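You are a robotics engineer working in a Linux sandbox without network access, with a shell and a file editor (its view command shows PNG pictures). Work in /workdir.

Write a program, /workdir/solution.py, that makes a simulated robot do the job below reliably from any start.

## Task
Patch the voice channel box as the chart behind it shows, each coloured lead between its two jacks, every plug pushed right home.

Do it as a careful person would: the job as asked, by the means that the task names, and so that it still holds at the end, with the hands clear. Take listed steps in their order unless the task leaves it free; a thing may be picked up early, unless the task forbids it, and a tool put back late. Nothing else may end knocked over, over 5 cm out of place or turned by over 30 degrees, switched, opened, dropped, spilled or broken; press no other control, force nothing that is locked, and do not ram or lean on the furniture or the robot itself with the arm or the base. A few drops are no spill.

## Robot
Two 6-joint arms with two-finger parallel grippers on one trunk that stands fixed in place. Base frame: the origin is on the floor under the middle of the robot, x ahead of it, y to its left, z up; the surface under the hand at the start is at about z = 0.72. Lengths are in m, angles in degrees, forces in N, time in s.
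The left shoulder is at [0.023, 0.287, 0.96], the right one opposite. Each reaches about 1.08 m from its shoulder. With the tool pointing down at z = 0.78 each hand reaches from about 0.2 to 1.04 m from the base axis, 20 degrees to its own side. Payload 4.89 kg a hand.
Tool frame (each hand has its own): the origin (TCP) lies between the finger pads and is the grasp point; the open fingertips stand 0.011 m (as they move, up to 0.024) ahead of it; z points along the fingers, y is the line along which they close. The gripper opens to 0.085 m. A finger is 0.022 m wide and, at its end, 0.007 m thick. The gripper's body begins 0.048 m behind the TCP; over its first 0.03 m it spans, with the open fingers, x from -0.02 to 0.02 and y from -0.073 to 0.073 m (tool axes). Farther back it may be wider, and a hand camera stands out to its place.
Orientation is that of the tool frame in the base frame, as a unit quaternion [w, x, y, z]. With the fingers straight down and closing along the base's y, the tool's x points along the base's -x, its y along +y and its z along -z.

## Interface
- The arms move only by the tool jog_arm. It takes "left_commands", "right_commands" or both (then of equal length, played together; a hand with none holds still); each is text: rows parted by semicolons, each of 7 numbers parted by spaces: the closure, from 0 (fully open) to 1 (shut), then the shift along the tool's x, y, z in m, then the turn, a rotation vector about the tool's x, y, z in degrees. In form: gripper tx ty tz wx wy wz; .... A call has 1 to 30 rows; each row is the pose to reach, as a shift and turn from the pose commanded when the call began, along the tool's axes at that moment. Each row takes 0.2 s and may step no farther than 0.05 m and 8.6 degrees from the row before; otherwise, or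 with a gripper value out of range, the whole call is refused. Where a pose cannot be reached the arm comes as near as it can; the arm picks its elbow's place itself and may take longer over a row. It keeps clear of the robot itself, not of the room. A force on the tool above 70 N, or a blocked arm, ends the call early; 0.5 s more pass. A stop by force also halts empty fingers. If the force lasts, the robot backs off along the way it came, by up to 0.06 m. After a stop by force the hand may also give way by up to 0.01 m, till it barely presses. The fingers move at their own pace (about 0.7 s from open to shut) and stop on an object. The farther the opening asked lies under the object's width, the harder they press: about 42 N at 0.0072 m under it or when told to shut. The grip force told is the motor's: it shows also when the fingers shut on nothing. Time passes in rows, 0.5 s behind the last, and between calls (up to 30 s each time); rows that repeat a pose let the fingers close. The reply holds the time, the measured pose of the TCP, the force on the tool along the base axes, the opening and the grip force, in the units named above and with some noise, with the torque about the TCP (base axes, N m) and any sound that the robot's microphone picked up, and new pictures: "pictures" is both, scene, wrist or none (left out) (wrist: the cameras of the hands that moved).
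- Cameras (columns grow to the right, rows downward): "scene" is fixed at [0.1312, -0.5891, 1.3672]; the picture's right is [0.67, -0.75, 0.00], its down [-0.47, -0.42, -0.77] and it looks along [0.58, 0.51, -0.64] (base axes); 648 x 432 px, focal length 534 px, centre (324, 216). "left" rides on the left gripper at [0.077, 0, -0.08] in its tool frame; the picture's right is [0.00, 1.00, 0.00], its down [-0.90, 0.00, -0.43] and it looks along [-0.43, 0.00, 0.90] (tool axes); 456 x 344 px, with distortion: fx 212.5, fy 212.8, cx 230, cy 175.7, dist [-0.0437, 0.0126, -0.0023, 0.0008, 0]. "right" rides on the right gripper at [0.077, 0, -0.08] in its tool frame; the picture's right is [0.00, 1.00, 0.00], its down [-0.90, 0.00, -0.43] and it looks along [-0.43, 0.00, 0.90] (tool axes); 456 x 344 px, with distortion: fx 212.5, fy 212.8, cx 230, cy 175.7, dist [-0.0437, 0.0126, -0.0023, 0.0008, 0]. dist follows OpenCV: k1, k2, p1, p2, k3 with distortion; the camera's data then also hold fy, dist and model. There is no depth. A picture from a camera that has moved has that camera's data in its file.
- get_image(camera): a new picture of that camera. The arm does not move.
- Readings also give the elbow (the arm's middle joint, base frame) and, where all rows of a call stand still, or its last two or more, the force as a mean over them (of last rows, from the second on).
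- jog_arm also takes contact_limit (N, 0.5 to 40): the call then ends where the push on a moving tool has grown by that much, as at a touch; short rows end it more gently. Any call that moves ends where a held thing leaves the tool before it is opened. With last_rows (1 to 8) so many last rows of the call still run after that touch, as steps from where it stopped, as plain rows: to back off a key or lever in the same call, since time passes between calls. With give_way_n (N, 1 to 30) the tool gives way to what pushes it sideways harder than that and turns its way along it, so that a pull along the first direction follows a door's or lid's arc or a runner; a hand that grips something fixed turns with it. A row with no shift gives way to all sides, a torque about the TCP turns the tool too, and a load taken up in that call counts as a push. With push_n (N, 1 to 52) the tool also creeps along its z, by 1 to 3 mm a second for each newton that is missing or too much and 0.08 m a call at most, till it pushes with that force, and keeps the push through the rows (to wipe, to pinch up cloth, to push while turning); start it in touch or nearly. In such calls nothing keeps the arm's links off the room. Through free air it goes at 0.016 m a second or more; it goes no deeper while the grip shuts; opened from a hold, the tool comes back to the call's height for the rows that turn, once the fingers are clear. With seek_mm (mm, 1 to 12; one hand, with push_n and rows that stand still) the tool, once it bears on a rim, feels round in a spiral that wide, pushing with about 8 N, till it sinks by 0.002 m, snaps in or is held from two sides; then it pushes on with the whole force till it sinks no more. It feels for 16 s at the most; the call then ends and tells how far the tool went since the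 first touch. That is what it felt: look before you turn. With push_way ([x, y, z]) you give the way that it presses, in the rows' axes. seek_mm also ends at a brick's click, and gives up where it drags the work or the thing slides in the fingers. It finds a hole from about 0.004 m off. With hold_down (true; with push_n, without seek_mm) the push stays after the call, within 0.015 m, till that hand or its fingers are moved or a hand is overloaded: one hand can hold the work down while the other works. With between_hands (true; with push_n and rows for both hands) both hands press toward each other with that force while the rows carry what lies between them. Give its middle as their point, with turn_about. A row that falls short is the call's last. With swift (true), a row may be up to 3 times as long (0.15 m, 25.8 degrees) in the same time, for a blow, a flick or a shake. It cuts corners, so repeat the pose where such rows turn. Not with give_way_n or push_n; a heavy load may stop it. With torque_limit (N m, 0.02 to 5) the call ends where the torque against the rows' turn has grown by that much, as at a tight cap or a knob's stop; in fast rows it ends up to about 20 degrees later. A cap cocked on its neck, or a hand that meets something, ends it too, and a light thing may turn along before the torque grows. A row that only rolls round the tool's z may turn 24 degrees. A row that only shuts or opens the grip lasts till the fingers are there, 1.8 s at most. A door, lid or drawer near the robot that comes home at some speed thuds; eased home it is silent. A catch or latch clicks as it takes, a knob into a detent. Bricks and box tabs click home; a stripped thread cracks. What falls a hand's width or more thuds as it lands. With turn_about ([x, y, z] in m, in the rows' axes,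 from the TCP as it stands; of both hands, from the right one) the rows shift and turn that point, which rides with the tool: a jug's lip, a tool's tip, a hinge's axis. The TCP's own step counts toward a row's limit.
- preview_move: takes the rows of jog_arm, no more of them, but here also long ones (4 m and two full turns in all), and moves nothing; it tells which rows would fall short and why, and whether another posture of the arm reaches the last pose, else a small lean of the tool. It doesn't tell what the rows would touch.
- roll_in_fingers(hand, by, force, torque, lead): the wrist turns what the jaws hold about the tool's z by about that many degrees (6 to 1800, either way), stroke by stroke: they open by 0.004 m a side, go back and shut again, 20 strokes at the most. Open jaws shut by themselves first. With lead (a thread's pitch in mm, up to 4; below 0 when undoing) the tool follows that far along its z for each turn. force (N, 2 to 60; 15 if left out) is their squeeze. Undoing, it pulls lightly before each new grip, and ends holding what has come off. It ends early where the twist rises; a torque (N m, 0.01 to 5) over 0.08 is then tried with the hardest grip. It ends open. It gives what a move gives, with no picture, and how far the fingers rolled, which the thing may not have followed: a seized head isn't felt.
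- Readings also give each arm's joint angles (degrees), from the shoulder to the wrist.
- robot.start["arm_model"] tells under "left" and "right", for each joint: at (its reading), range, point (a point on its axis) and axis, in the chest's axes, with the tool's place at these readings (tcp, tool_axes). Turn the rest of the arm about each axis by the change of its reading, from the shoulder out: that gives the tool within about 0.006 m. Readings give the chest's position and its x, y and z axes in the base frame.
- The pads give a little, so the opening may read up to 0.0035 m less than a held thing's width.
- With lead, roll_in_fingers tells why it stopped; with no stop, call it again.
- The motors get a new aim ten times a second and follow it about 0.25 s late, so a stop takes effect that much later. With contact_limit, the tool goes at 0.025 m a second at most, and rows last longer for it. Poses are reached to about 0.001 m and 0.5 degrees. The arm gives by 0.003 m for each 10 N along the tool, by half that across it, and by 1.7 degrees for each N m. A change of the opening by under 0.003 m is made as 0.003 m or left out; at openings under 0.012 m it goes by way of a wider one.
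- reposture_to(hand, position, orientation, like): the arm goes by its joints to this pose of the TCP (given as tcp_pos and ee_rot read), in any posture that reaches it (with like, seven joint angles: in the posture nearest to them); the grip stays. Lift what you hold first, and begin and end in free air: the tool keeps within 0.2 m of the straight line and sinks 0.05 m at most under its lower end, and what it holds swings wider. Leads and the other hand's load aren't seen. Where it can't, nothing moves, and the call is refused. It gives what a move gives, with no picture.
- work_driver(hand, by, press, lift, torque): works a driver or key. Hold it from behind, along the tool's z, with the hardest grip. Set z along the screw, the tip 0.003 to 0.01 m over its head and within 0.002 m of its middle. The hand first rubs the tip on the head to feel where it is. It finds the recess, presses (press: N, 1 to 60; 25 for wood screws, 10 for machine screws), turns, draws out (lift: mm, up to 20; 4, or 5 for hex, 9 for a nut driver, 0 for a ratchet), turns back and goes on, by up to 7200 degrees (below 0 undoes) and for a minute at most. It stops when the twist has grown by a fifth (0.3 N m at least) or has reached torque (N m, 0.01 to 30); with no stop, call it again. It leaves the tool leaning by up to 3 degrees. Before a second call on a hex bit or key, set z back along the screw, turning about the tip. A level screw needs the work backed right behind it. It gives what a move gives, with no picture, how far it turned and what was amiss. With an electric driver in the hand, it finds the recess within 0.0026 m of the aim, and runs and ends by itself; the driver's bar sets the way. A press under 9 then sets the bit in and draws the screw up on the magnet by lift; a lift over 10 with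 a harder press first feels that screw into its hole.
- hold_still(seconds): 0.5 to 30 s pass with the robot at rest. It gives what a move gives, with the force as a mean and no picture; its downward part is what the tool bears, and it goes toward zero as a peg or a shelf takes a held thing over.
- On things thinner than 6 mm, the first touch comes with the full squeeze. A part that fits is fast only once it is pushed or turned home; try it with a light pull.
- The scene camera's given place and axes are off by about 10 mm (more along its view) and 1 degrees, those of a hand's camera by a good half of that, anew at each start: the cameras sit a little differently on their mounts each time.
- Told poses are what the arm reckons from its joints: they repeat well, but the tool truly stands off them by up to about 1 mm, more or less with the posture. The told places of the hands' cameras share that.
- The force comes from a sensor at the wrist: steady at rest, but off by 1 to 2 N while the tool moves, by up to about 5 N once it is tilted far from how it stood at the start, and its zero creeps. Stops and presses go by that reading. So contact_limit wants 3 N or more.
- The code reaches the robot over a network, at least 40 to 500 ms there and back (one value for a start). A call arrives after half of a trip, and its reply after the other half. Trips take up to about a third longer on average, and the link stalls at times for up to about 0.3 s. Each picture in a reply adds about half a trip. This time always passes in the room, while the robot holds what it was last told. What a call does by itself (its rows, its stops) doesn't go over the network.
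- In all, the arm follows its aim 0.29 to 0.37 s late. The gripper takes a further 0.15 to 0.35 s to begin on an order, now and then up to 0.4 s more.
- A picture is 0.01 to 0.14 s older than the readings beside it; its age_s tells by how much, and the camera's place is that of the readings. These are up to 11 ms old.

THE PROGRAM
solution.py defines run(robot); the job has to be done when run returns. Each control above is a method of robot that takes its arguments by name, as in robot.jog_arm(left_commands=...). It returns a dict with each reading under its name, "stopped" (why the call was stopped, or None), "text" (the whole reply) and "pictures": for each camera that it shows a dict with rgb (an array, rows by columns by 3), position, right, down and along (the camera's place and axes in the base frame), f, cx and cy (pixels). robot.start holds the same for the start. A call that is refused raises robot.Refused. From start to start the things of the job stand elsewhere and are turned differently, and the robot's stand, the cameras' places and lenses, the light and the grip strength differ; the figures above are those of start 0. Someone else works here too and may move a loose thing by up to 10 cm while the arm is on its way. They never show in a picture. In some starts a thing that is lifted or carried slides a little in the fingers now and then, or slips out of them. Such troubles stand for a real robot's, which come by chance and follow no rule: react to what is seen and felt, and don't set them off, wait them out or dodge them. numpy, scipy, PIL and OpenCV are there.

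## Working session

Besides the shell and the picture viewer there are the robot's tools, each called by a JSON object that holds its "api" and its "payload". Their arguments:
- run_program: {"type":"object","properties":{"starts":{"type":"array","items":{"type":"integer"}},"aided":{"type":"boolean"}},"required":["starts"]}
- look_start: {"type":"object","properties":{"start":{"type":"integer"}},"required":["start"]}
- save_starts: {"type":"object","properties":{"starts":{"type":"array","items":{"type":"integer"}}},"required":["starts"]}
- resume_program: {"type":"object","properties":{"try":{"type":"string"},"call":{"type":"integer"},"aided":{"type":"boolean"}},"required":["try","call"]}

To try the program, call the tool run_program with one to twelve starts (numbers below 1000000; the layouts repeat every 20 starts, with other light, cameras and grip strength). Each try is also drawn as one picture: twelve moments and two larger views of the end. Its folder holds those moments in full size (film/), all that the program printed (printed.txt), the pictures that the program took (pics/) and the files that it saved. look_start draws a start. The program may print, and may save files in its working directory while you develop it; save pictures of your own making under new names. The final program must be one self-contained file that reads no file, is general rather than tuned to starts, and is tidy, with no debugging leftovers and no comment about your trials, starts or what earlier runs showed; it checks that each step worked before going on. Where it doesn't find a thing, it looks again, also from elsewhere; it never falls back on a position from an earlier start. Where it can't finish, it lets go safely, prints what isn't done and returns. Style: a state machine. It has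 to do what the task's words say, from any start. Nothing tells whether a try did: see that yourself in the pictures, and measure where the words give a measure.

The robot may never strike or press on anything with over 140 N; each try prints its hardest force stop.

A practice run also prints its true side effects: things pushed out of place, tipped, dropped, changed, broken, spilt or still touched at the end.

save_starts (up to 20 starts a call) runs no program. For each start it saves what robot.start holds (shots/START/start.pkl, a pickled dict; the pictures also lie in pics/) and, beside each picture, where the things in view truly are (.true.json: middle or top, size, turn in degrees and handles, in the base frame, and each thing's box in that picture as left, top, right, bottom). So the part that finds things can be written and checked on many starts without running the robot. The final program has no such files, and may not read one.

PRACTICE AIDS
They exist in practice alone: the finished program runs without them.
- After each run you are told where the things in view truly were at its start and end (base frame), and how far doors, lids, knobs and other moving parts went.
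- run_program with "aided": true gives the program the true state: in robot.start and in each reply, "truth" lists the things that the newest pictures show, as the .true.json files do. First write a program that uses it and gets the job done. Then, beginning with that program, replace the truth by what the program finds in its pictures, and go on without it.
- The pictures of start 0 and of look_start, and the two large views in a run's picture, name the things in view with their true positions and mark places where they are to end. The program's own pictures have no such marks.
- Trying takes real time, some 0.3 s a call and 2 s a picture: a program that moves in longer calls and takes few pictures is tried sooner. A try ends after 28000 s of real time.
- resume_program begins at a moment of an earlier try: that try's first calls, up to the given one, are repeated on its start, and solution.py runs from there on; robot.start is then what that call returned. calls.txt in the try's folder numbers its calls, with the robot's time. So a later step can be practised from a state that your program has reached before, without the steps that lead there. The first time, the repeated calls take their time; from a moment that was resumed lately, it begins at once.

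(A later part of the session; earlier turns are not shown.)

```bash
cd /workdir/dev && ls && wc -l src/* && cat src/10_head.py src/20_view.py src/30_panel.py
```

```text
_built.py
a1.py
base.py
build.sh
cal5.pkl
crop.py
devtail.py
e1.py
e2.py
e3.py
e4.py
geo.py
ih.py
ih2.py
lg.py
lib.py
m0.png
m1.png
m2.png
m3.png
mont.py
resume.py
sh.py
show.py
sides.py
src
src_v1
src_v2
t1.py
t2.py
t3.py
t4.py
t5.py
t6.py
t7.py
t8.py
t9.py
tilt.py
tops.py
x1.py
x2.py
x3.py
z.png
z1.png
z2.png
z3.png
  110 src/10_head.py
   81 src/20_view.py
  201 src/30_panel.py
  148 src/40_plugs.py
  188 src/50_room.py
   98 src/60_arm.py
  227 src/70_plans.py
  422 src/80_job.py
 1475 total
"""Patches the voice channel box as its chart shows.

The hand cameras are calibrated on the box's panel, the wiring is read from the chart, and the
leads are patched one by one.  A plug is taken from the table with the hand slanted along it, so
that a quarter turn of the wrist points the pin down with the hand in front of the jack.  A plug
that cannot be taken like that is first carried to a free spot in front of the box.
"""
import itertools
from collections import Counter
from dataclasses import dataclass, replace

import cv2
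import numpy as np
from scipy import ndimage
from scipy.optimize import least_squares, minimize
from scipy.spatial.distance import cdist
from scipy.spatial.transform import Rotation

HANDS = ("left", "right")
SIDE = {"left": 1.0, "right": -1.0}
UP = np.array([0.0, 0.0, 1.0])
TABLE_Z = 0.72
CLUTTER_HEIGHT = 0.11

# The left arm (the right one is its mirror image) and the hand, in the tool frame.
SHOULDER_PLACE = np.array([0.06, 0.42, 0.96])
UPPER_ARM, FOREARM = 0.425, 0.392
WRIST_OFFSET, WRIST_LINK, HAND_LENGTH = 0.1333, 0.0997, 0.242
MOST_WRIST_FOLD = 47.0
CAMERA_PLACE = np.array([0.077, 0.0, -0.08])
CAMERA_LOOK = np.array([-0.43, 0.0, 0.903])
CAMERA_TILT = 25.5
PAD_HALF_WIDTH = 0.011
PAD_END = 0.0235
PAD_MIDDLE = np.array([0.0, 0.0, 0.007])
FULL_OPENING = 0.085
GRASP_OPENING = 0.025
RELEASE_OPENING = 0.021
PARKING_PLACE = np.array([0.40, 0.42, 1.08])

# The box and its panel: u runs to the right, v toward the front edge.
PANEL_HEIGHT = 0.046
BOX_HALF = np.array([0.140, 0.070])
MODULE_WIDTH = 0.041
MODULE_HALF_LENGTH = 0.066
RING_RADIUS = 0.0096
ROW_V = {"OUT": -0.002, "IN": 0.040}
MODULES = ("MIC PRE", "GATE", "DE-ESS", "COMP", "EQ", "REC")
MODULE_RGB = np.array([(1.55, 0.60, 0.55), (0.78, 0.78, 0.78), (0.45, 0.98, 0.62),
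                       (0.50, 0.80, 1.30), (1.50, 1.15, 0.45), (1.00, 0.75, 1.20)])
RING_RGB = {"OUT": np.full(3, 2.0), "IN": np.full(3, 0.4)}
JACKS = [("OUT", column) for column in range(5)] + [("IN", column) for column in range(1, 6)]

# The chart: a leaning sheet with an enlarged drawing of the panel.
CHART_SLOPE = 62.0
CHART_SCALE = 1.178
CHART_DRAWING_UP = 0.179
CHART_HALF_WIDTH = 0.21
CHART_LENGTH = 0.30

# A plug, measured along its axis from the barrel's middle toward the tip.
COLOURS = ("red", "yellow", "white", "blue")
PLUG_RADIUS = 0.0065
BARREL_HALF = 0.013
SHOULDER = 0.019
TIP = 0.049
TAIL = -0.024

CORD_LENGTH = 0.32
TETHER = 0.23
HANG_HEIGHT = 1.14
PIN = TIP - SHOULDER
LIFT_OVER_JACK = PIN + 0.008
MOST_TRIES = 6
FIRST_ROW = "OUT"


def unit(vector):
    vector = np.asarray(vector, float)
    return vector / np.linalg.norm(vector, axis=-1, keepdims=True)


def heading(degrees):
    """Level unit vector, turned from straight ahead to the left."""
    angle = np.radians(degrees)
    return np.array([np.cos(angle), np.sin(angle), 0.0])


def bearing(vector):
    return float(np.degrees(np.arctan2(vector[1], vector[0])))


def wrapped(degrees):
    return (degrees + 180.0) % 360.0 - 180.0


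def bell(value, width):
    return np.exp(-0.5 * (value / width) ** 2)


def flat_distance(a, b):
    return np.linalg.norm((np.asarray(a) - np.asarray(b))[..., :2], axis=-1)


def segment_distance(points, start, end):
    run = end - start
    share = np.clip((points - start) @ run / max(run @ run, 1e-12), 0.0, 1.0)
    return np.linalg.norm(points - start - share[..., None] * run, axis=-1)


# ---------------------------------------------------------------- pictures

class View:
    """A picture with its camera.  mount is the camera's shift and turn from its told place."""

    def __init__(self, picture, mount):
        self.picture = picture
        self.rgb = np.asarray(picture["rgb"], np.float32)
        self.focal = np.array([picture["f"], picture.get("fy", picture["f"])], float)
        self.centre = np.array([picture["cx"], picture["cy"]], float) - 0.5
        self.dist = np.array(picture.get("dist", np.zeros(5)), float)
        left, _, right = np.linalg.svd(np.stack([picture[k] for k in ("right", "down", "along")], 1))
        self.told_axes = left @ right
        self.told_place = np.array(picture["position"], float)
        self.set_mount(mount)
        self.cache = {}

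    def set_mount(self, mount):
        self.place = self.told_place + self.told_axes @ mount[:3]
        self.axes = self.told_axes @ Rotation.from_rotvec(mount[3:]).as_matrix()

    def project(self, points):
        local = (np.asarray(points) - self.place) @ self.axes
        depth = np.maximum(local[..., 2], 1e-3)
        x, y = np.clip(local[..., 0] / depth, -2, 2), np.clip(local[..., 1] / depth, -2, 2)
        k1, k2, p1, p2, k3 = self.dist
        r = x * x + y * y
        gain = 1 + r * (k1 + r * (k2 + r * k3))
        bent = np.stack([x * gain + 2 * p1 * x * y + p2 * (r + 2 * x * x),
                         y * gain + p1 * (r + 2 * y * y) + 2 * p2 * x * y], -1)
        return np.where(local[..., 2:] > 0.01, bent * self.focal + self.centre, -1e3)

    def sees(self, points, margin=2):
        pixels = self.project(points)
        return np.all((pixels >= margin) & (pixels < np.array(self.rgb.shape[1::-1]) - margin), -1)

    def sample(self, image, points):
        """The image's values where a grid of points appears; zero outside the picture."""
        pixels = self.project(points).astype(np.float32)
        grid = pixels.reshape(-1, pixels.shape[-2], 2)
        return cv2.remap(image, grid, None, cv2.INTER_LINEAR).reshape(pixels.shape[:-1] + image.shape[2:])

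    def table_colour(self):
        if "table" not in self.cache:
            x, y = np.mgrid[0.30:0.85:0.005, -0.45:0.45:0.005]
            points = np.stack([x, y, np.full_like(x, TABLE_Z)], -1)
            seen = self.sample(self.rgb, points)[self.sees(points)]
            if len(seen) < 200:
                seen = self.rgb.reshape(-1, 3)
            top = seen.max(1)
            grey = seen[(top - seen.min(1) < 0.25 * top) & (top > 55)]
            self.cache["table"] = np.median(grey, 0) if len(grey) > 20 else np.full(3, 110.0, np.float32)
        return self.cache["table"]

    def balanced(self):
        """The picture in units of the table's grey."""
        if "balanced" not in self.cache:
            self.cache["balanced"] = self.rgb / self.table_colour()
        return self.cache["balanced"]

    def likeness(self, colour):
        """About 1 where the picture shows a lead of this colour, about 0 elsewhere."""
        if colour not in self.cache:
            self.cache[colour] = colour_likeness(self.balanced(), colour)
        return self.cache[colour]


def colour_likeness(rgb, colour):
    r, g, b = rgb[..., 0], rgb[..., 1], rgb[..., 2]
    top = rgb.max(-1) + 0.15
    if colour == "red":
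        value = (r - np.maximum(g, b) - np.abs(g - b)) / top / 0.55
    elif colour == "yellow":
        value = (np.minimum(r, g) - b - np.maximum(np.abs(r - 1.15 * g) - 0.2 * g, 0)) / top / 0.58
    elif colour == "blue":
        value = (b - r - 2 * np.maximum(r - g, 0) - 2 * np.maximum(g - 0.8 * b, 0)) / top / 0.57
    else:
        value = (rgb.min(-1) - 0.5 * (rgb.max(-1) - rgb.min(-1)) - 0.85) / 0.75
    return np.clip(value, 0.0, 1.2).astype(np.float32)


# ---------------------------------------------------------------- the panel and the chart

def module_u(column):
    return (column - 2.5) * MODULE_WIDTH


@dataclass
class Panel:
    """The box's panel, or its drawing on the chart.  yaw is the way that its back edge lies."""
    middle: np.ndarray
    yaw: float
    slope: float = 0.0
    scale: float = 1.0

    def axes(self):
        slope = np.radians(self.slope)
        return np.array([heading(self.yaw - 90), -heading(self.yaw) * np.cos(slope) - UP * np.sin(slope)])

    def point(self, uv):
        return self.middle + np.asarray(uv) @ self.axes() * self.scale

    def jack(self, jack):
        return self.point([module_u(jack[1]), ROW_V[jack[0]]])

    def moved(self, change):
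        return Panel(self.middle + change[:3], self.yaw + np.degrees(change[3]), self.slope, self.scale)

    def gap_to(self, other):
        corners = np.array([[-1, -1], [-1, 1], [1, -1], [1, 1]]) * BOX_HALF
        return flat_distance(self.point(corners), other.point(corners)).max()


def panel_edges():
    """Points on the panel's edges: their place, their normal and the change of colour along it."""
    dark = np.full(3, 0.45)
    edges = []
    for row, column in JACKS:
        for angle in np.arange(0, 360, 18):
            normal = heading(angle)[:2]
            edges.append(([module_u(column), ROW_V[row]] + normal * RING_RADIUS, normal,
                          MODULE_RGB[column] - RING_RGB[row]))
    for column, colour in enumerate(MODULE_RGB):
        for shift, sign in itertools.product((-0.011, -0.007, 0.007, 0.011), (-1, 1)):
            u = module_u(column) + shift
            edges.append(([u, sign * MODULE_HALF_LENGTH], [0, sign], dark - colour))
            edges.append(([u, -0.037 + sign * 0.0047], [0, sign], colour - dark))
    for column, change in enumerate(np.diff(MODULE_RGB, axis=0)):
        for v in np.arange(-0.042, 0.061, 0.009):
            edges.append(([module_u(column + 0.5), v], [1, 0], change - change.mean()))
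    places, normals, changes = (np.array(part, float) for part in zip(*edges))
    return places, normals, unit(changes)


EDGE_UV, EDGE_NORMAL, EDGE_CHANGE = panel_edges()
ON_RING = np.arange(len(EDGE_UV)) < 20 * len(JACKS)


def pattern(rgb):
    """Hue and brightness, scaled so that they count alike in matching."""
    total = rgb.sum(-1) + 0.6
    return np.stack([(rgb[..., 0] - rgb[..., 1]) / total, (rgb[..., 2] - rgb[..., 1]) / total,
                     0.04 * np.minimum(total, 6.0)], -1).astype(np.float32)


def uv_grid(half_u, half_v, step):
    u = np.arange(-round(half_u / step), round(half_u / step) + 1) * step
    v = np.arange(-round(half_v / step), round(half_v / step) + 1) * step
    return np.stack(np.meshgrid(u, v), -1)


def panel_colours(uv):
    """What the bare panel shows at these places."""
    u, v = uv[..., 0], uv[..., 1]
    column = np.clip(np.floor(u / MODULE_WIDTH + 3), 0, 5).astype(int)
    rgb = MODULE_RGB[column]
    rgb[(np.abs(u - module_u(column)) < 0.014) & (np.abs(v + 0.037) < 0.0047)] = 0.45
    for row, jack_column in JACKS:
        radius = np.hypot(u - module_u(jack_column), v - ROW_V[row])
        rgb[radius < RING_RADIUS] = RING_RGB[row]
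        rgb[radius < 0.0036] = 0.4
    rgb[(np.abs(u) > 3 * MODULE_WIDTH) | (np.abs(v) > MODULE_HALF_LENGTH)] = 0.5
    return rgb


def match_panel(view, guesses, reach_u, reach_v):
    """Slides the panel's pattern over the plane of each guess and returns the best fit."""
    step = 0.003
    template = pattern(cv2.GaussianBlur(panel_colours(uv_grid(0.129, 0.072, step)), (0, 0), 0.7))
    image = pattern(cv2.GaussianBlur(view.balanced(), (0, 0), 0.8))
    grid = uv_grid(0.129 + reach_u, 0.072 + reach_v, step)
    half = np.array(template.shape[:2]) // 2
    best, best_score = None, -1.0
    for guess in guesses:
        seen = view.sample(image, guess.point(grid))
        seen[::2, ::2] += 0.02
        scores = cv2.matchTemplate(seen, template, cv2.TM_CCOEFF_NORMED)
        at = np.unravel_index(np.argmax(scores), scores.shape)
        if scores[at] > best_score:
            best_score = scores[at]
            best = Panel(guess.point(grid[tuple(at + half)]), guess.yaw, guess.slope, guess.scale)
    return best


def trace_edges(view, panel, reach, wanted=True):
    """Looks for each edge within reach; returns those found, their rays and their sharpness."""
    offsets = np.linspace(-1, 1, 33) * (reach + 0.002)
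    step = offsets[1] - offsets[0]
    points = panel.point(EDGE_UV[:, None] + EDGE_NORMAL[:, None] * offsets[:, None])
    profile = np.einsum("eoc,ec->eo", view.sample(view.balanced(), points), EDGE_CHANGE)
    rise = ndimage.gaussian_filter1d(profile, max(0.0006 / step, 1.0), axis=1, order=1, mode="nearest")
    peak = np.argmax(rise, 1)
    inner = np.clip(peak, 1, len(offsets) - 2)
    before, top, after = (rise[np.arange(len(peak)), inner + k] for k in (-1, 0, 1))
    found = offsets[inner] + step * 0.5 * (before - after) / np.minimum(before - 2 * top + after, -1e-9)
    good = (wanted & view.sees(points).all(1) & (np.abs(offsets[peak]) <= reach) & (top / step > 45)).nonzero()[0]
    hits = panel.point(EDGE_UV[good] + EDGE_NORMAL[good] * found[good, None])
    pixels_per_metre = np.linalg.norm(view.project(points[good, 17]) - view.project(points[good, 16]), axis=1) / step
    return good, (hits - view.place) @ view.axes, np.minimum(pixels_per_metre, 1500.0)


def edge_errors(view, panel, traced):
    """How far the traced edges lie from those of this panel, in about pixels."""
    good, rays, pixels_per_metre = traced
    axes = panel.axes()
    normal = np.cross(*axes)
    rays = rays @ view.axes.T
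    hits = view.place + rays * ((panel.middle - view.place) @ normal / (rays @ normal))[:, None]
    uv = (hits - panel.middle) @ axes.T / panel.scale
    return np.sum((uv - EDGE_UV[good]) * EDGE_NORMAL[good], 1) * pixels_per_metre


def fit_panel(view, panel, reaches=(0.006, 0.004, 0.002, 0.0015)):
    """Draws a panel onto the edges in the picture; returns it and the share of edges that agree."""
    errors = np.zeros(0)
    for reach in reaches:
        traced = trace_edges(view, panel, reach)
        if len(traced[0]) < 30:
            return panel, 0.0
        fit = least_squares(lambda c: np.r_[edge_errors(view, panel.moved(c), traced), 100 * c[2]],
                            np.zeros(4), loss="cauchy", f_scale=250 * reach, x_scale=[1e-3, 1e-3, 1e-3, 1e-2])
        panel, errors = panel.moved(fit.x), fit.fun[:-1]
    return panel, np.count_nonzero(np.abs(errors) < 0.6) / len(EDGE_UV)


def find_box(view, near=None):
    """The box's panel in this picture, or None."""
    if near is not None:
        panel, share = fit_panel(view, near, (0.003, 0.002, 0.0015))
        if share > 0.4:
            return panel
    middle = np.array([0.68, 0.0, TABLE_Z + PANEL_HEIGHT])
    guess = match_panel(view, [Panel(middle, yaw) for yaw in range(-60, 61, 4)], 0.36, 0.30)
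    panel, share = fit_panel(view, guess)
    return panel if share > 0.4 else None


def calibrate(views, panels):
    """The camera's mount and the panel's place from several views of it, or None if they clash."""
    mount = np.zeros(6)
    traces = [trace_edges(view, panel, 0.0015, ON_RING) for view, panel in zip(views, panels)]
    panel = panels[0]

    def errors(change):
        for view in views:
            view.set_mount(change[:6])
        return np.concatenate([edge_errors(view, panel.moved(change[6:]), traced)
                               for view, traced in zip(views, traces)])

    for loss, scale in (("soft_l1", 2.0), ("cauchy", 0.3)):
        fit = least_squares(lambda c: np.r_[errors(c), 30 * c[:3], 15 * c[3:6]], np.r_[mount, np.zeros(4)],
                            loss=loss, f_scale=scale, x_scale=1e-3)
        mount, panel = fit.x[:6], panel.moved(fit.x[6:])
    errors(np.r_[mount, np.zeros(4)])
    worst = max(np.median(np.abs(edge_errors(view, panel, traced))) for view, traced in zip(views, traces))
    return (mount, panel) if worst < 0.6 and np.linalg.norm(mount[:3]) < 0.03 else None


def find_chart(view, box):
    """The drawing on the chart behind the box, or None."""
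    height = TABLE_Z + CHART_DRAWING_UP * np.sin(np.radians(CHART_SLOPE))
    guesses = [Panel(np.array([box.middle[0] + back, box.middle[1], height]), yaw, CHART_SLOPE, CHART_SCALE)
               for back in np.arange(0.12, 0.42, 0.015) for yaw in range(-20, 21, 5)]
    chart, share = fit_panel(view, match_panel(view, guesses, 0.21, 0.012))
    return chart if share > 0.35 else None


def read_wiring(view, chart):
    """The two jacks of each colour as the chart marks them, or None if some are hidden."""
    margin = np.array([[u, v] for u in (-0.145, 0.145) for v in np.linspace(-0.06, 0.06, 9)])
    paper = np.percentile(view.sample(view.rgb, chart.point(margin)), 75, axis=0)
    wiring = {colour: [] for colour in COLOURS}
    for jack in JACKS:
        spots = chart.point(uv_grid(0.001, 0.001, 0.001) + [module_u(jack[1]), ROW_V[jack[0]]])
        rgb = view.sample(view.rgb, spots).mean((0, 1)) / paper * 1.7
        scores = {colour: colour_likeness(rgb, colour) for colour in COLOURS}
        colour = max(scores, key=scores.get)
        if scores[colour] > 0.55:
            wiring[colour].append(jack)
    return wiring if all(len(jacks) == 2 for jacks in wiring.values()) else None
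```

```bash
cd /workdir/dev && cat src/40_plugs.py src/50_room.py src/60_arm.py
```

```text
# ---------------------------------------------------------------- plugs

@dataclass
class Plug:
    """A plug: the middle of its barrel and the way that its pin points."""
    colour: str
    middle: np.ndarray
    way: np.ndarray
    score: float = 0.0

    def point(self, along):
        return self.middle + np.multiply.outer(along, self.way)

    def rise(self):
        return float(np.degrees(np.arcsin(self.way[2])))


class Outline:
    """How much of its lead's colour a plug shows at points along and across it."""

    def __init__(self, white, step):
        along, across = np.mgrid[-0.027:0.058 if white else 0.027:step, -0.0105:0.0106:step]
        cone = np.interp(along, [TAIL, -BARREL_HALF], [0.0023, 0.0044])
        radius = np.select([along < -BARREL_HALF, along < SHOULDER, along < TIP], [cone, PLUG_RADIUS, 0.0032], 0.0)

        def soft(inside):
            return 0.5 + 0.5 * np.tanh(inside / 0.001)

        def part(start, end, width):
            return soft(along - start) * soft(end - along) * soft(width - np.abs(across))

        body = part(-1.0, -BARREL_HALF, cone) + part(-BARREL_HALF, BARREL_HALF, PLUG_RADIUS)
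        weight = np.ones_like(body)
        if white:
            collar, pin = part(BARREL_HALF, SHOULDER, PLUG_RADIUS), part(SHOULDER, TIP, 0.0028)
            body = body + 0.65 * collar + 0.45 * pin
            weight = np.where(along > SHOULDER + 0.006, 0.3, 1.0) * (1 - 0.7 * (collar + pin))
        self.along, self.across = along.ravel(), across.ravel()
        self.toward = np.sqrt(np.maximum(radius ** 2 - across ** 2, 0.0)).ravel()
        self.weight = weight.ravel() / weight.sum()
        centred = body.ravel() - self.weight @ body.ravel()
        self.signal = self.weight * centred / np.sqrt(self.weight @ centred ** 2)

    def match(self, view, colour, middles, ways):
        """Correlation of the picture with plugs at these poses; a pale one counts for less."""
        across = unit(np.cross(ways, view.place - middles))
        toward = np.cross(across, ways)
        points = middles[:, None] + np.einsum("kp,kni->npi", [self.along, self.across, self.toward],
                                              [ways, across, toward])
        seen = view.sample(view.likeness(colour), points)
        seen = seen - (seen @ self.weight)[:, None]
        return seen @ self.signal / np.sqrt(seen ** 2 @ self.weight + 0.003)


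OUTLINES = {(white, fine): Outline(white, 0.001 if fine else 0.0021)
            for white in (False, True) for fine in (False, True)}


def direction(yaw, pitch):
    return np.stack([np.cos(yaw) * np.cos(pitch), np.sin(yaw) * np.cos(pitch), np.sin(pitch) + 0 * yaw], -1)


def fit_plug(views, plug, free):
    """Draws a plug onto the pictures; its height and slope change only if they are free."""
    outline = OUTLINES[plug.colour == "white", True]
    start = np.r_[plug.middle[:2], np.arctan2(plug.way[1], plug.way[0]), plug.middle[2], np.arcsin(plug.way[2])]
    count = 5 if free else 3
    steps = np.array([0.002, 0.002, 0.1, 0.002, 0.1])

    def pose(change):
        x, y, yaw, z, pitch = start + np.r_[change, np.zeros(5 - count)] * steps
        return np.array([[x, y, z]]), direction(yaw, pitch)[None]

    def scores(change):
        return [outline.match(view, plug.colour, *pose(change))[0] for view in views]

    fit = minimize(lambda change: -np.mean(scores(change)), np.zeros(count), method="Nelder-Mead",
                   options={"initial_simplex": np.r_[np.zeros((1, count)), np.eye(count)],
                            "xatol": 0.03, "fatol": 3e-4, "maxfev": 400})
    middle, way = pose(fit.x)
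    return Plug(plug.colour, middle[0], way[0], float(-fit.fun))


def measure_plug(views, plug):
    """A plug as pictures from both its sides show it; one that is all but level lies flat on the table."""
    free = fit_plug(views, fit_plug(views, plug, True), True)
    if free.middle[2] > TABLE_Z + PLUG_RADIUS + 0.0012 or abs(free.rise()) > 5:
        return free
    flat = Plug(plug.colour, np.r_[free.middle[:2], TABLE_Z + PLUG_RADIUS], heading(bearing(free.way)))
    return fit_plug(views, flat, False)


def barrel_spots(views, colour, middle, half, heights):
    """Places where all the pictures show a patch of the colour about as wide as a barrel."""
    step = 0.002
    grid = np.pad(uv_grid(*half, step), ((0, 0), (0, 0), (0, 1))) + [middle[0], middle[1], 0.0]
    small, large, larger = (cv2.getStructuringElement(cv2.MORPH_ELLIPSE, (n, n)) for n in (4, 11, 13))

    def narrow(view, height):
        seen = view.sample(view.likeness(colour), grid + UP * height)
        return cv2.erode(seen, small) - cv2.dilate(cv2.erode(seen, large), larger)

    strength = np.array([cv2.GaussianBlur(np.min([narrow(view, height) for view in views], 0), (0, 0), 1.5)
                         for height in heights])
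    level, best = strength.argmax(0), strength.max(0)
    peaks = np.argwhere((best == ndimage.maximum_filter(best, 9)) & (best > 0.25))
    peaks = sorted(map(tuple, peaks), key=lambda at: -best[at])[:14]
    return [grid[at] + UP * heights[level[at]] for at in peaks]


def plug_at(views, colour, spot):
    """The plug that best explains a patch of colour, lying level if the pictures allow that."""
    outline = OUTLINES[colour == "white", False]
    yaws = np.radians(np.arange(0, 360, 15.0))

    def first_guess(centre, pitches):
        ways = np.concatenate([direction(yaws, np.radians(pitch)) for pitch in pitches])
        shifts = np.repeat([-0.007, 0.0, 0.007], len(ways))
        ways = np.tile(ways, (3, 1))
        middles = centre + ways * shifts[:, None]
        scores = np.mean([outline.match(view, colour, middles, ways) for view in views], 0)
        best = np.argmax(scores)
        return Plug(colour, middles[best], ways[best], scores[best])

    guess = first_guess(spot, (0, -25, -50, -75, 25, 50))
    if guess.score < 0.4:
        return guess
    free = fit_plug(views, guess, True)
    if free.middle[2] < TABLE_Z + 0.02:
        ray = np.mean([unit(free.middle - view.place) for view in views], 0)
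        on_table = free.middle + ray * (TABLE_Z + PLUG_RADIUS - free.middle[2]) / ray[2]
        level = fit_plug(views, first_guess(on_table, (0,)), False)
        if level.score > free.score - 0.025:
            return level
    return free


def find_plugs(views, colour, middle, half, least):
    """The plugs of one colour in a region that two or more pictures show, the clearest first."""
    heights = TABLE_Z + PLUG_RADIUS + np.arange(0.0, 0.085, 0.0077)
    plugs = [plug_at(views, colour, spot) for spot in barrel_spots(views, colour, middle, half, heights)]
    kept = []
    for plug in sorted(plugs, key=lambda plug: -plug.score):
        if plug.score > least and all(np.linalg.norm(plug.middle - other.middle) > 0.011 for other in kept):
            kept.append(plug)
    return kept


# ---------------------------------------------------------------- the arms' shape and the room

def tool_axes(yaw, pitch, bank=0.0):
    ahead, lean, side = heading(yaw), np.radians(pitch), np.radians(bank)
    left = heading(yaw + 90) * np.cos(side) + UP * np.sin(side)
    up = np.cross(ahead, left)
    return np.stack([-ahead * np.cos(lean) - up * np.sin(lean), left, ahead * np.sin(lean) - up * np.cos(lean)], 1)


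@dataclass
class Pose:
    """A place of the TCP.  The hand faces yaw, away from its camera; it leans that way by pitch, to the left by bank."""
    place: np.ndarray
    yaw: float
    pitch: float
    bank: float = 0.0

    def axes(self):
        return tool_axes(self.yaw, self.pitch, self.bank)

    def angles(self):
        return np.array([self.yaw, self.pitch, self.bank])

    def shifted(self, shift):
        return replace(self, place=self.place + shift)

    def backed(self, distance):
        return self.shifted(-distance * self.axes()[:, 2])

    def raised_to(self, height):
        return self.shifted(UP * max(height - self.place[2], 0.0))

    def towards(self, other, share):
        return Pose(self.place + share * (other.place - self.place),
                    *(self.angles() + share * (other.angles() - self.angles())))

    def steps_to(self, other, step, turn):
        return max(np.linalg.norm(other.place - self.place) / step, np.linalg.norm(other.angles() - self.angles()) / turn)

    def to_tool(self, plug):
        return Plug(plug.colour, (plug.middle - self.place) @ self.axes(), plug.way @ self.axes(), plug.score)

    def to_room(self, held):
        return Plug(held.colour, self.place + self.axes() @ held.middle, self.axes() @ held.way, held.score)


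def pose_with(local, place, *angles):
    """The pose that brings a point of the tool frame to this place."""
    return Pose(place - tool_axes(*angles) @ local, *angles)


def camera_pose(target, distance, yaw, tilt):
    """The pose whose camera looks at target, tilted from straight down toward yaw."""
    return pose_with(CAMERA_PLACE + CAMERA_LOOK * distance, target, yaw, tilt - CAMERA_TILT)


def arm_joints(hand, pose):
    """The arm's joints from the wrist to the elbow, and how many degrees the tightest has to spare."""
    side, tool = SIDE[hand], pose.axes()[:, 2]
    shoulder = SHOULDER_PLACE * [1.0, side, 1.0]
    wrist = pose.place - HAND_LENGTH * tool
    turn = bearing(wrist - shoulder) + side * np.degrees(np.arcsin(min(WRIST_OFFSET / flat_distance(wrist, shoulder), 1)))
    ahead, across = heading(turn), heading(turn + 90)
    link = unit(np.cross(tool, across))
    knuckle = wrist - WRIST_LINK * link
    forearm_end = knuckle + side * WRIST_OFFSET * across
    out, up = (forearm_end - shoulder) @ ahead, forearm_end[2] - shoulder[2]
    bend = np.arccos(np.clip((out ** 2 + up ** 2 - UPPER_ARM ** 2 - FOREARM ** 2) / (2 * UPPER_ARM * FOREARM), -1, 1))
    lift = np.arctan2(out, up) - np.arctan2(FOREARM * np.sin(bend), UPPER_ARM + FOREARM * np.cos(bend))
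    elbow = shoulder + UPPER_ARM * (ahead * np.sin(lift) + UP * np.cos(lift))
    facing = -pose.axes()[:, 0]
    roll = np.degrees(np.arctan2(np.cross(facing, link) @ tool, facing @ link))
    roll = pose.yaw - turn + wrapped(roll - pose.yaw + turn)
    fold = np.degrees(np.arcsin(side * tool @ across))
    spare = min(np.degrees(bend) - 20, 160 - np.degrees(bend), 170 - abs(roll), 90 - abs(np.degrees(lift)),
                MOST_WRIST_FOLD - fold, fold + 65)
    return np.array([wrist, knuckle, forearm_end, elbow]), spare


def hand_balls(opening):
    """Balls (x, y, z, radius) that fill the gripper and its camera, in the tool frame."""
    half = opening / 2
    finger = [(0.006, half + 0.003, z, 0.005) for z in (0.018, 0.009, 0.0, -0.009)]
    finger += [(0.008, half + 0.005, -0.020, 0.012), (0.006, half + 0.017, -0.033, 0.015),
               (0.004, 0.036 + 0.45 * half, -0.050, 0.017), (0.002, 0.043 + 0.3 * half, -0.068, 0.019)]
    balls = [(x * a, y * b, z, radius) for x, y, z, radius in finger for a in (-1, 1) for b in (-1, 1)]
    balls += [(0.0, y, -0.072, 0.024) for y in (-0.018, 0.018)]
    balls += [(0.0, 0.0, z, 0.042) for z in (-0.11, -0.14, -0.17, -0.20)]
    return np.array(balls + [(0.08, 0.0, -0.095, 0.028), (0.05, 0.0, -0.115, 0.025), (-0.036, 0.0, -0.10, 0.026)])


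def arm_balls(hand, pose, opening):
    """Balls that fill an arm, as centres and radii, and the degrees that its joints have to spare."""
    joints, spare = arm_joints(hand, pose)
    links = np.concatenate([np.linspace(a, b, 4) for a, b in zip(joints, joints[1:])])
    balls = hand_balls(opening)
    return (np.r_[pose.place + balls[:, :3] @ pose.axes().T, links],
            np.r_[balls[:, 3], np.full(len(links), 0.062)], spare)


@dataclass
class Posture:
    """An arm as a plan has it."""
    hand: str
    pose: Pose
    opening: float


def block_distance(local, half):
    outside = np.abs(local) - half
    return np.linalg.norm(np.maximum(outside, 0), axis=-1) + np.minimum(outside.max(-1), 0)


class Room:
    """What is known of the table: the box, the chart, the seated plugs and where the top is bare."""
    STEP = 0.004
    CELLS = np.stack(np.meshgrid(np.arange(0.33, 1.0, STEP), np.arange(-0.66, 0.66, STEP), [TABLE_Z],
                                 indexing="ij"), -1)[:, :, 0]

    def __init__(self):
        self.box = None
        self.chart = None
        self.seated = {}
        self.covered = np.zeros(self.CELLS.shape[:2], bool)
        self.to_clutter = np.ones(self.covered.shape)
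        self.to_anything = np.ones(self.covered.shape)

    def map_table(self, views, colour=None):
        """Takes over what the pictures show of the table; a lead of this colour counts as gone."""
        seen, bare = np.zeros((2,) + self.covered.shape, bool)
        for view in views:
            rgb = view.sample(cv2.GaussianBlur(view.balanced(), (0, 0), 0.8), self.CELLS)
            top = rgb.max(-1)
            clear = ndimage.binary_erosion(view.sees(self.CELLS) & (top > 0.3), iterations=2)
            seen |= clear
            bare |= clear & (top - rgb.min(-1) < 0.12 * top + 0.05) & (top > 0.42) & (top < 1.35)
            if colour is not None:
                own = view.sample(view.likeness(colour), self.CELLS) > 0.4
                bare |= ndimage.binary_dilation(own & ~ndimage.binary_opening(own, iterations=3), iterations=2)
        self.covered[seen] = ~bare[seen]
        solid = ndimage.binary_opening(self.covered, np.ones((7, 7))) & ~self.in_lane(self.CELLS, 0.0)
        self.to_clutter = ndimage.distance_transform_edt(~solid, self.STEP) if solid.any() else np.ones(solid.shape)
        self.to_anything = ndimage.distance_transform_edt(~self.covered, self.STEP)

    def on_map(self, field, points):
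        cells = (points[..., :2] - self.CELLS[0, 0, :2]) / self.STEP
        return ndimage.map_coordinates(field, np.moveaxis(cells, -1, 0), order=1, mode="nearest")

    def in_lane(self, points, margin):
        """Whether points lie in the strip of table that leads up to the chart."""
        return np.abs(points[..., 1] - (self.chart or self.box).middle[1]) < CHART_HALF_WIDTH + margin

    def to_box(self, points, swell=0.0):
        """Distance from the box; swell widens it and raises its top."""
        local = (points - self.box.middle + UP * PANEL_HEIGHT) @ np.r_[self.box.axes(), [UP]].T
        return block_distance(local, np.r_[BOX_HALF + swell / 3, PANEL_HEIGHT + swell])

    def to_chart(self, points):
        across, down = self.chart.axes()
        face = np.cross(down, across)
        centre = self.chart.middle + down * (CHART_DRAWING_UP - CHART_LENGTH / 2) - face * 0.03
        return block_distance((points - centre) @ np.array([across, down, face]).T,
                              np.array([CHART_HALF_WIDTH, CHART_LENGTH / 2, 0.03]))

    def distance(self, points, passing, but):
        """Distance from all that stands on the table; a passing hand keeps off the patched cords too."""
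        gaps = [np.hypot(self.on_map(self.to_clutter, points), np.maximum(points[:, 2] - TABLE_Z - CLUTTER_HEIGHT, 0))]
        if self.box is not None:
            gaps.append(self.to_box(points, 0.17 if passing and self.seated else 0.0))
        if self.chart is not None:
            gaps.append(self.to_chart(points))
        for jack in set(self.seated) - {but}:
            foot = self.box.jack(jack)
            gaps.append(segment_distance(points, foot, foot + UP * (SHOULDER + BARREL_HALF)) - PLUG_RADIUS)
            gaps.append(segment_distance(points, foot, foot + UP * 0.06) - 0.002)
        return np.min(gaps, 0)

    def clearance(self, hand, pose, opening, passing=False, other=None, but=None):
        """How far an arm at this pose stays off the room and the other arm; negative if it cannot get there."""
        centres, radii, spare = arm_balls(hand, pose, opening)
        gaps = self.distance(centres, passing, but) - radii
        gaps = np.where(radii > 0.018, np.minimum(gaps, centres[:, 2] - TABLE_Z - radii), gaps)
        if other is not None:
            other_centres, other_radii, _ = arm_balls(other.hand, other.pose, other.opening)
            gaps = np.minimum(gaps, (cdist(centres, other_centres) - other_radii).min(1) - radii)
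        return float(gaps.min() if spare >= 0 else min(gaps.min(), 0.002 * spare - 0.005))


# ---------------------------------------------------------------- moving an arm

class Arm:
    """One arm with its latest readings, its camera's mount and the pose that it was last told."""

    def __init__(self, robot, hand):
        self.robot = robot
        self.hand = hand
        self.mount = np.zeros(6)
        self.closure = 0.0
        self.heard = ""
        self.pose = Pose(np.zeros(3), 0.0, 0.0)
        self.take(robot.start)
        self.told_place, self.told_turn = self.pose.place, self.turn

    def take(self, reply):
        w, x, y, z = reply[f"{self.hand}_ee_rot"]
        self.turn = Rotation.from_quat([x, y, z, w])
        axes = self.turn.as_matrix()
        yaw = self.pose.yaw + wrapped(bearing(axes[:, 1]) - 90 - self.pose.yaw)
        pitch, bank = np.degrees([np.arctan2(-axes[2, 0], -axes[2, 2]), np.arcsin(axes[2, 1])])
        self.pose = Pose(np.array(reply[f"{self.hand}_tcp_pos"], float), yaw, pitch, bank)
        self.opening = reply[f"{self.hand}_opening"]
        self.stopped = reply["stopped"]
        self.heard += str(reply.get("heard", ""))

    def rows(self, places, turns):
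        """Poses as the rows of a call, which count from the told pose."""
        back = self.told_turn.inv()
        rows = np.c_[np.full(len(places), self.closure), back.apply(places - self.told_place),
                     (back * turns).as_rotvec(degrees=True)]
        return ";".join(" ".join(f"{value:.5f}" for value in row) for row in rows)

    def follow(self, reply, place, turn):
        """Keeps track of the told pose through a call that aimed at this one; tells whether it was reached."""
        self.take(reply)
        run, miss = place - self.told_place, self.pose.place - place
        turn_miss = (turn.inv() * self.turn).as_rotvec()
        arrived = not self.stopped and np.linalg.norm(miss) < 0.006 and np.linalg.norm(turn_miss) < 0.05
        if arrived:
            trust = np.interp(np.linalg.norm(run), [0.0, 0.2], [0.15, 0.6])
            self.told_place, self.told_turn = place + trust * miss, turn * Rotation.from_rotvec(trust * turn_miss)
        elif "row's line" in (self.stopped or "") and (self.told_turn.inv() * turn).magnitude() < 0.018:
            self.told_place, self.told_turn = place + run * (miss @ run) / max(run @ run, 1e-12), turn
        else:
            self.told_place, self.told_turn = self.pose.place, self.turn
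        return arrived

    def stand(self, count):
        jog({self: (np.tile(self.told_place, (count, 1)), Rotation.concatenate([self.told_turn] * count))})

    def move(self, goal, step=0.03, **options):
        return move({self: goal}, step, **options)

    def feel(self, goal, limit, step=0.005):
        """Goes slowly to a pose, but no farther than a push of limit newtons."""
        return self.move(goal, step, turn=3.0, contact_limit=limit)

    def feel_along(self, poses, limit):
        return all(self.feel(pose, limit) for pose in poses)

    def grip(self, opening):
        self.closure = float(np.clip(1 - opening / FULL_OPENING, 0.0, 1.0))
        self.stand(3)

    def holds_plug(self):
        return self.closure == 1.0 and abs(self.opening - 2 * PLUG_RADIUS) < 0.0018

    def holds_something(self):
        return self.closure == 1.0 and self.opening > 0.0015

    def view(self):
        return View(self.robot.get_image(camera=self.hand)["pictures"][self.hand], self.mount)


def jog(paths, **options):
    """Sends the places and turns of one arm or both in one call; tells whether the last ones were reached."""
    robot = next(iter(paths)).robot
    reply = robot.jog_arm(**{f"{arm.hand}_commands": arm.rows(*path) for arm, path in paths.items()}, **options)
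    return all([arm.follow(reply, places[-1], turns[-1]) for arm, (places, turns) in paths.items()])


def move(goals, step, turn=5.0, **options):
    """Takes one arm or both straight to their goals, gently at both ends; tells whether they got there."""
    starts = {arm: replace(arm.pose, place=arm.told_place) for arm in goals}
    count = int(max(starts[arm].steps_to(goal, step, turn) for arm, goal in goals.items())) + 1
    shares = np.arange(1, count + 1) / count
    if "contact_limit" not in options and count <= 28:
        shares = shares ** 2 * (3 - 2 * shares)

    def path(arm, part):
        poses = [starts[arm].towards(goals[arm], share) for share in np.r_[part, part[-1], part[-1]]]
        return np.array([pose.place for pose in poses]), Rotation.from_matrix([pose.axes() for pose in poses])

    return all(jog({arm: path(arm, part) for arm in goals}, **options)
               for part in np.array_split(shares, (count + 27) // 28))
```

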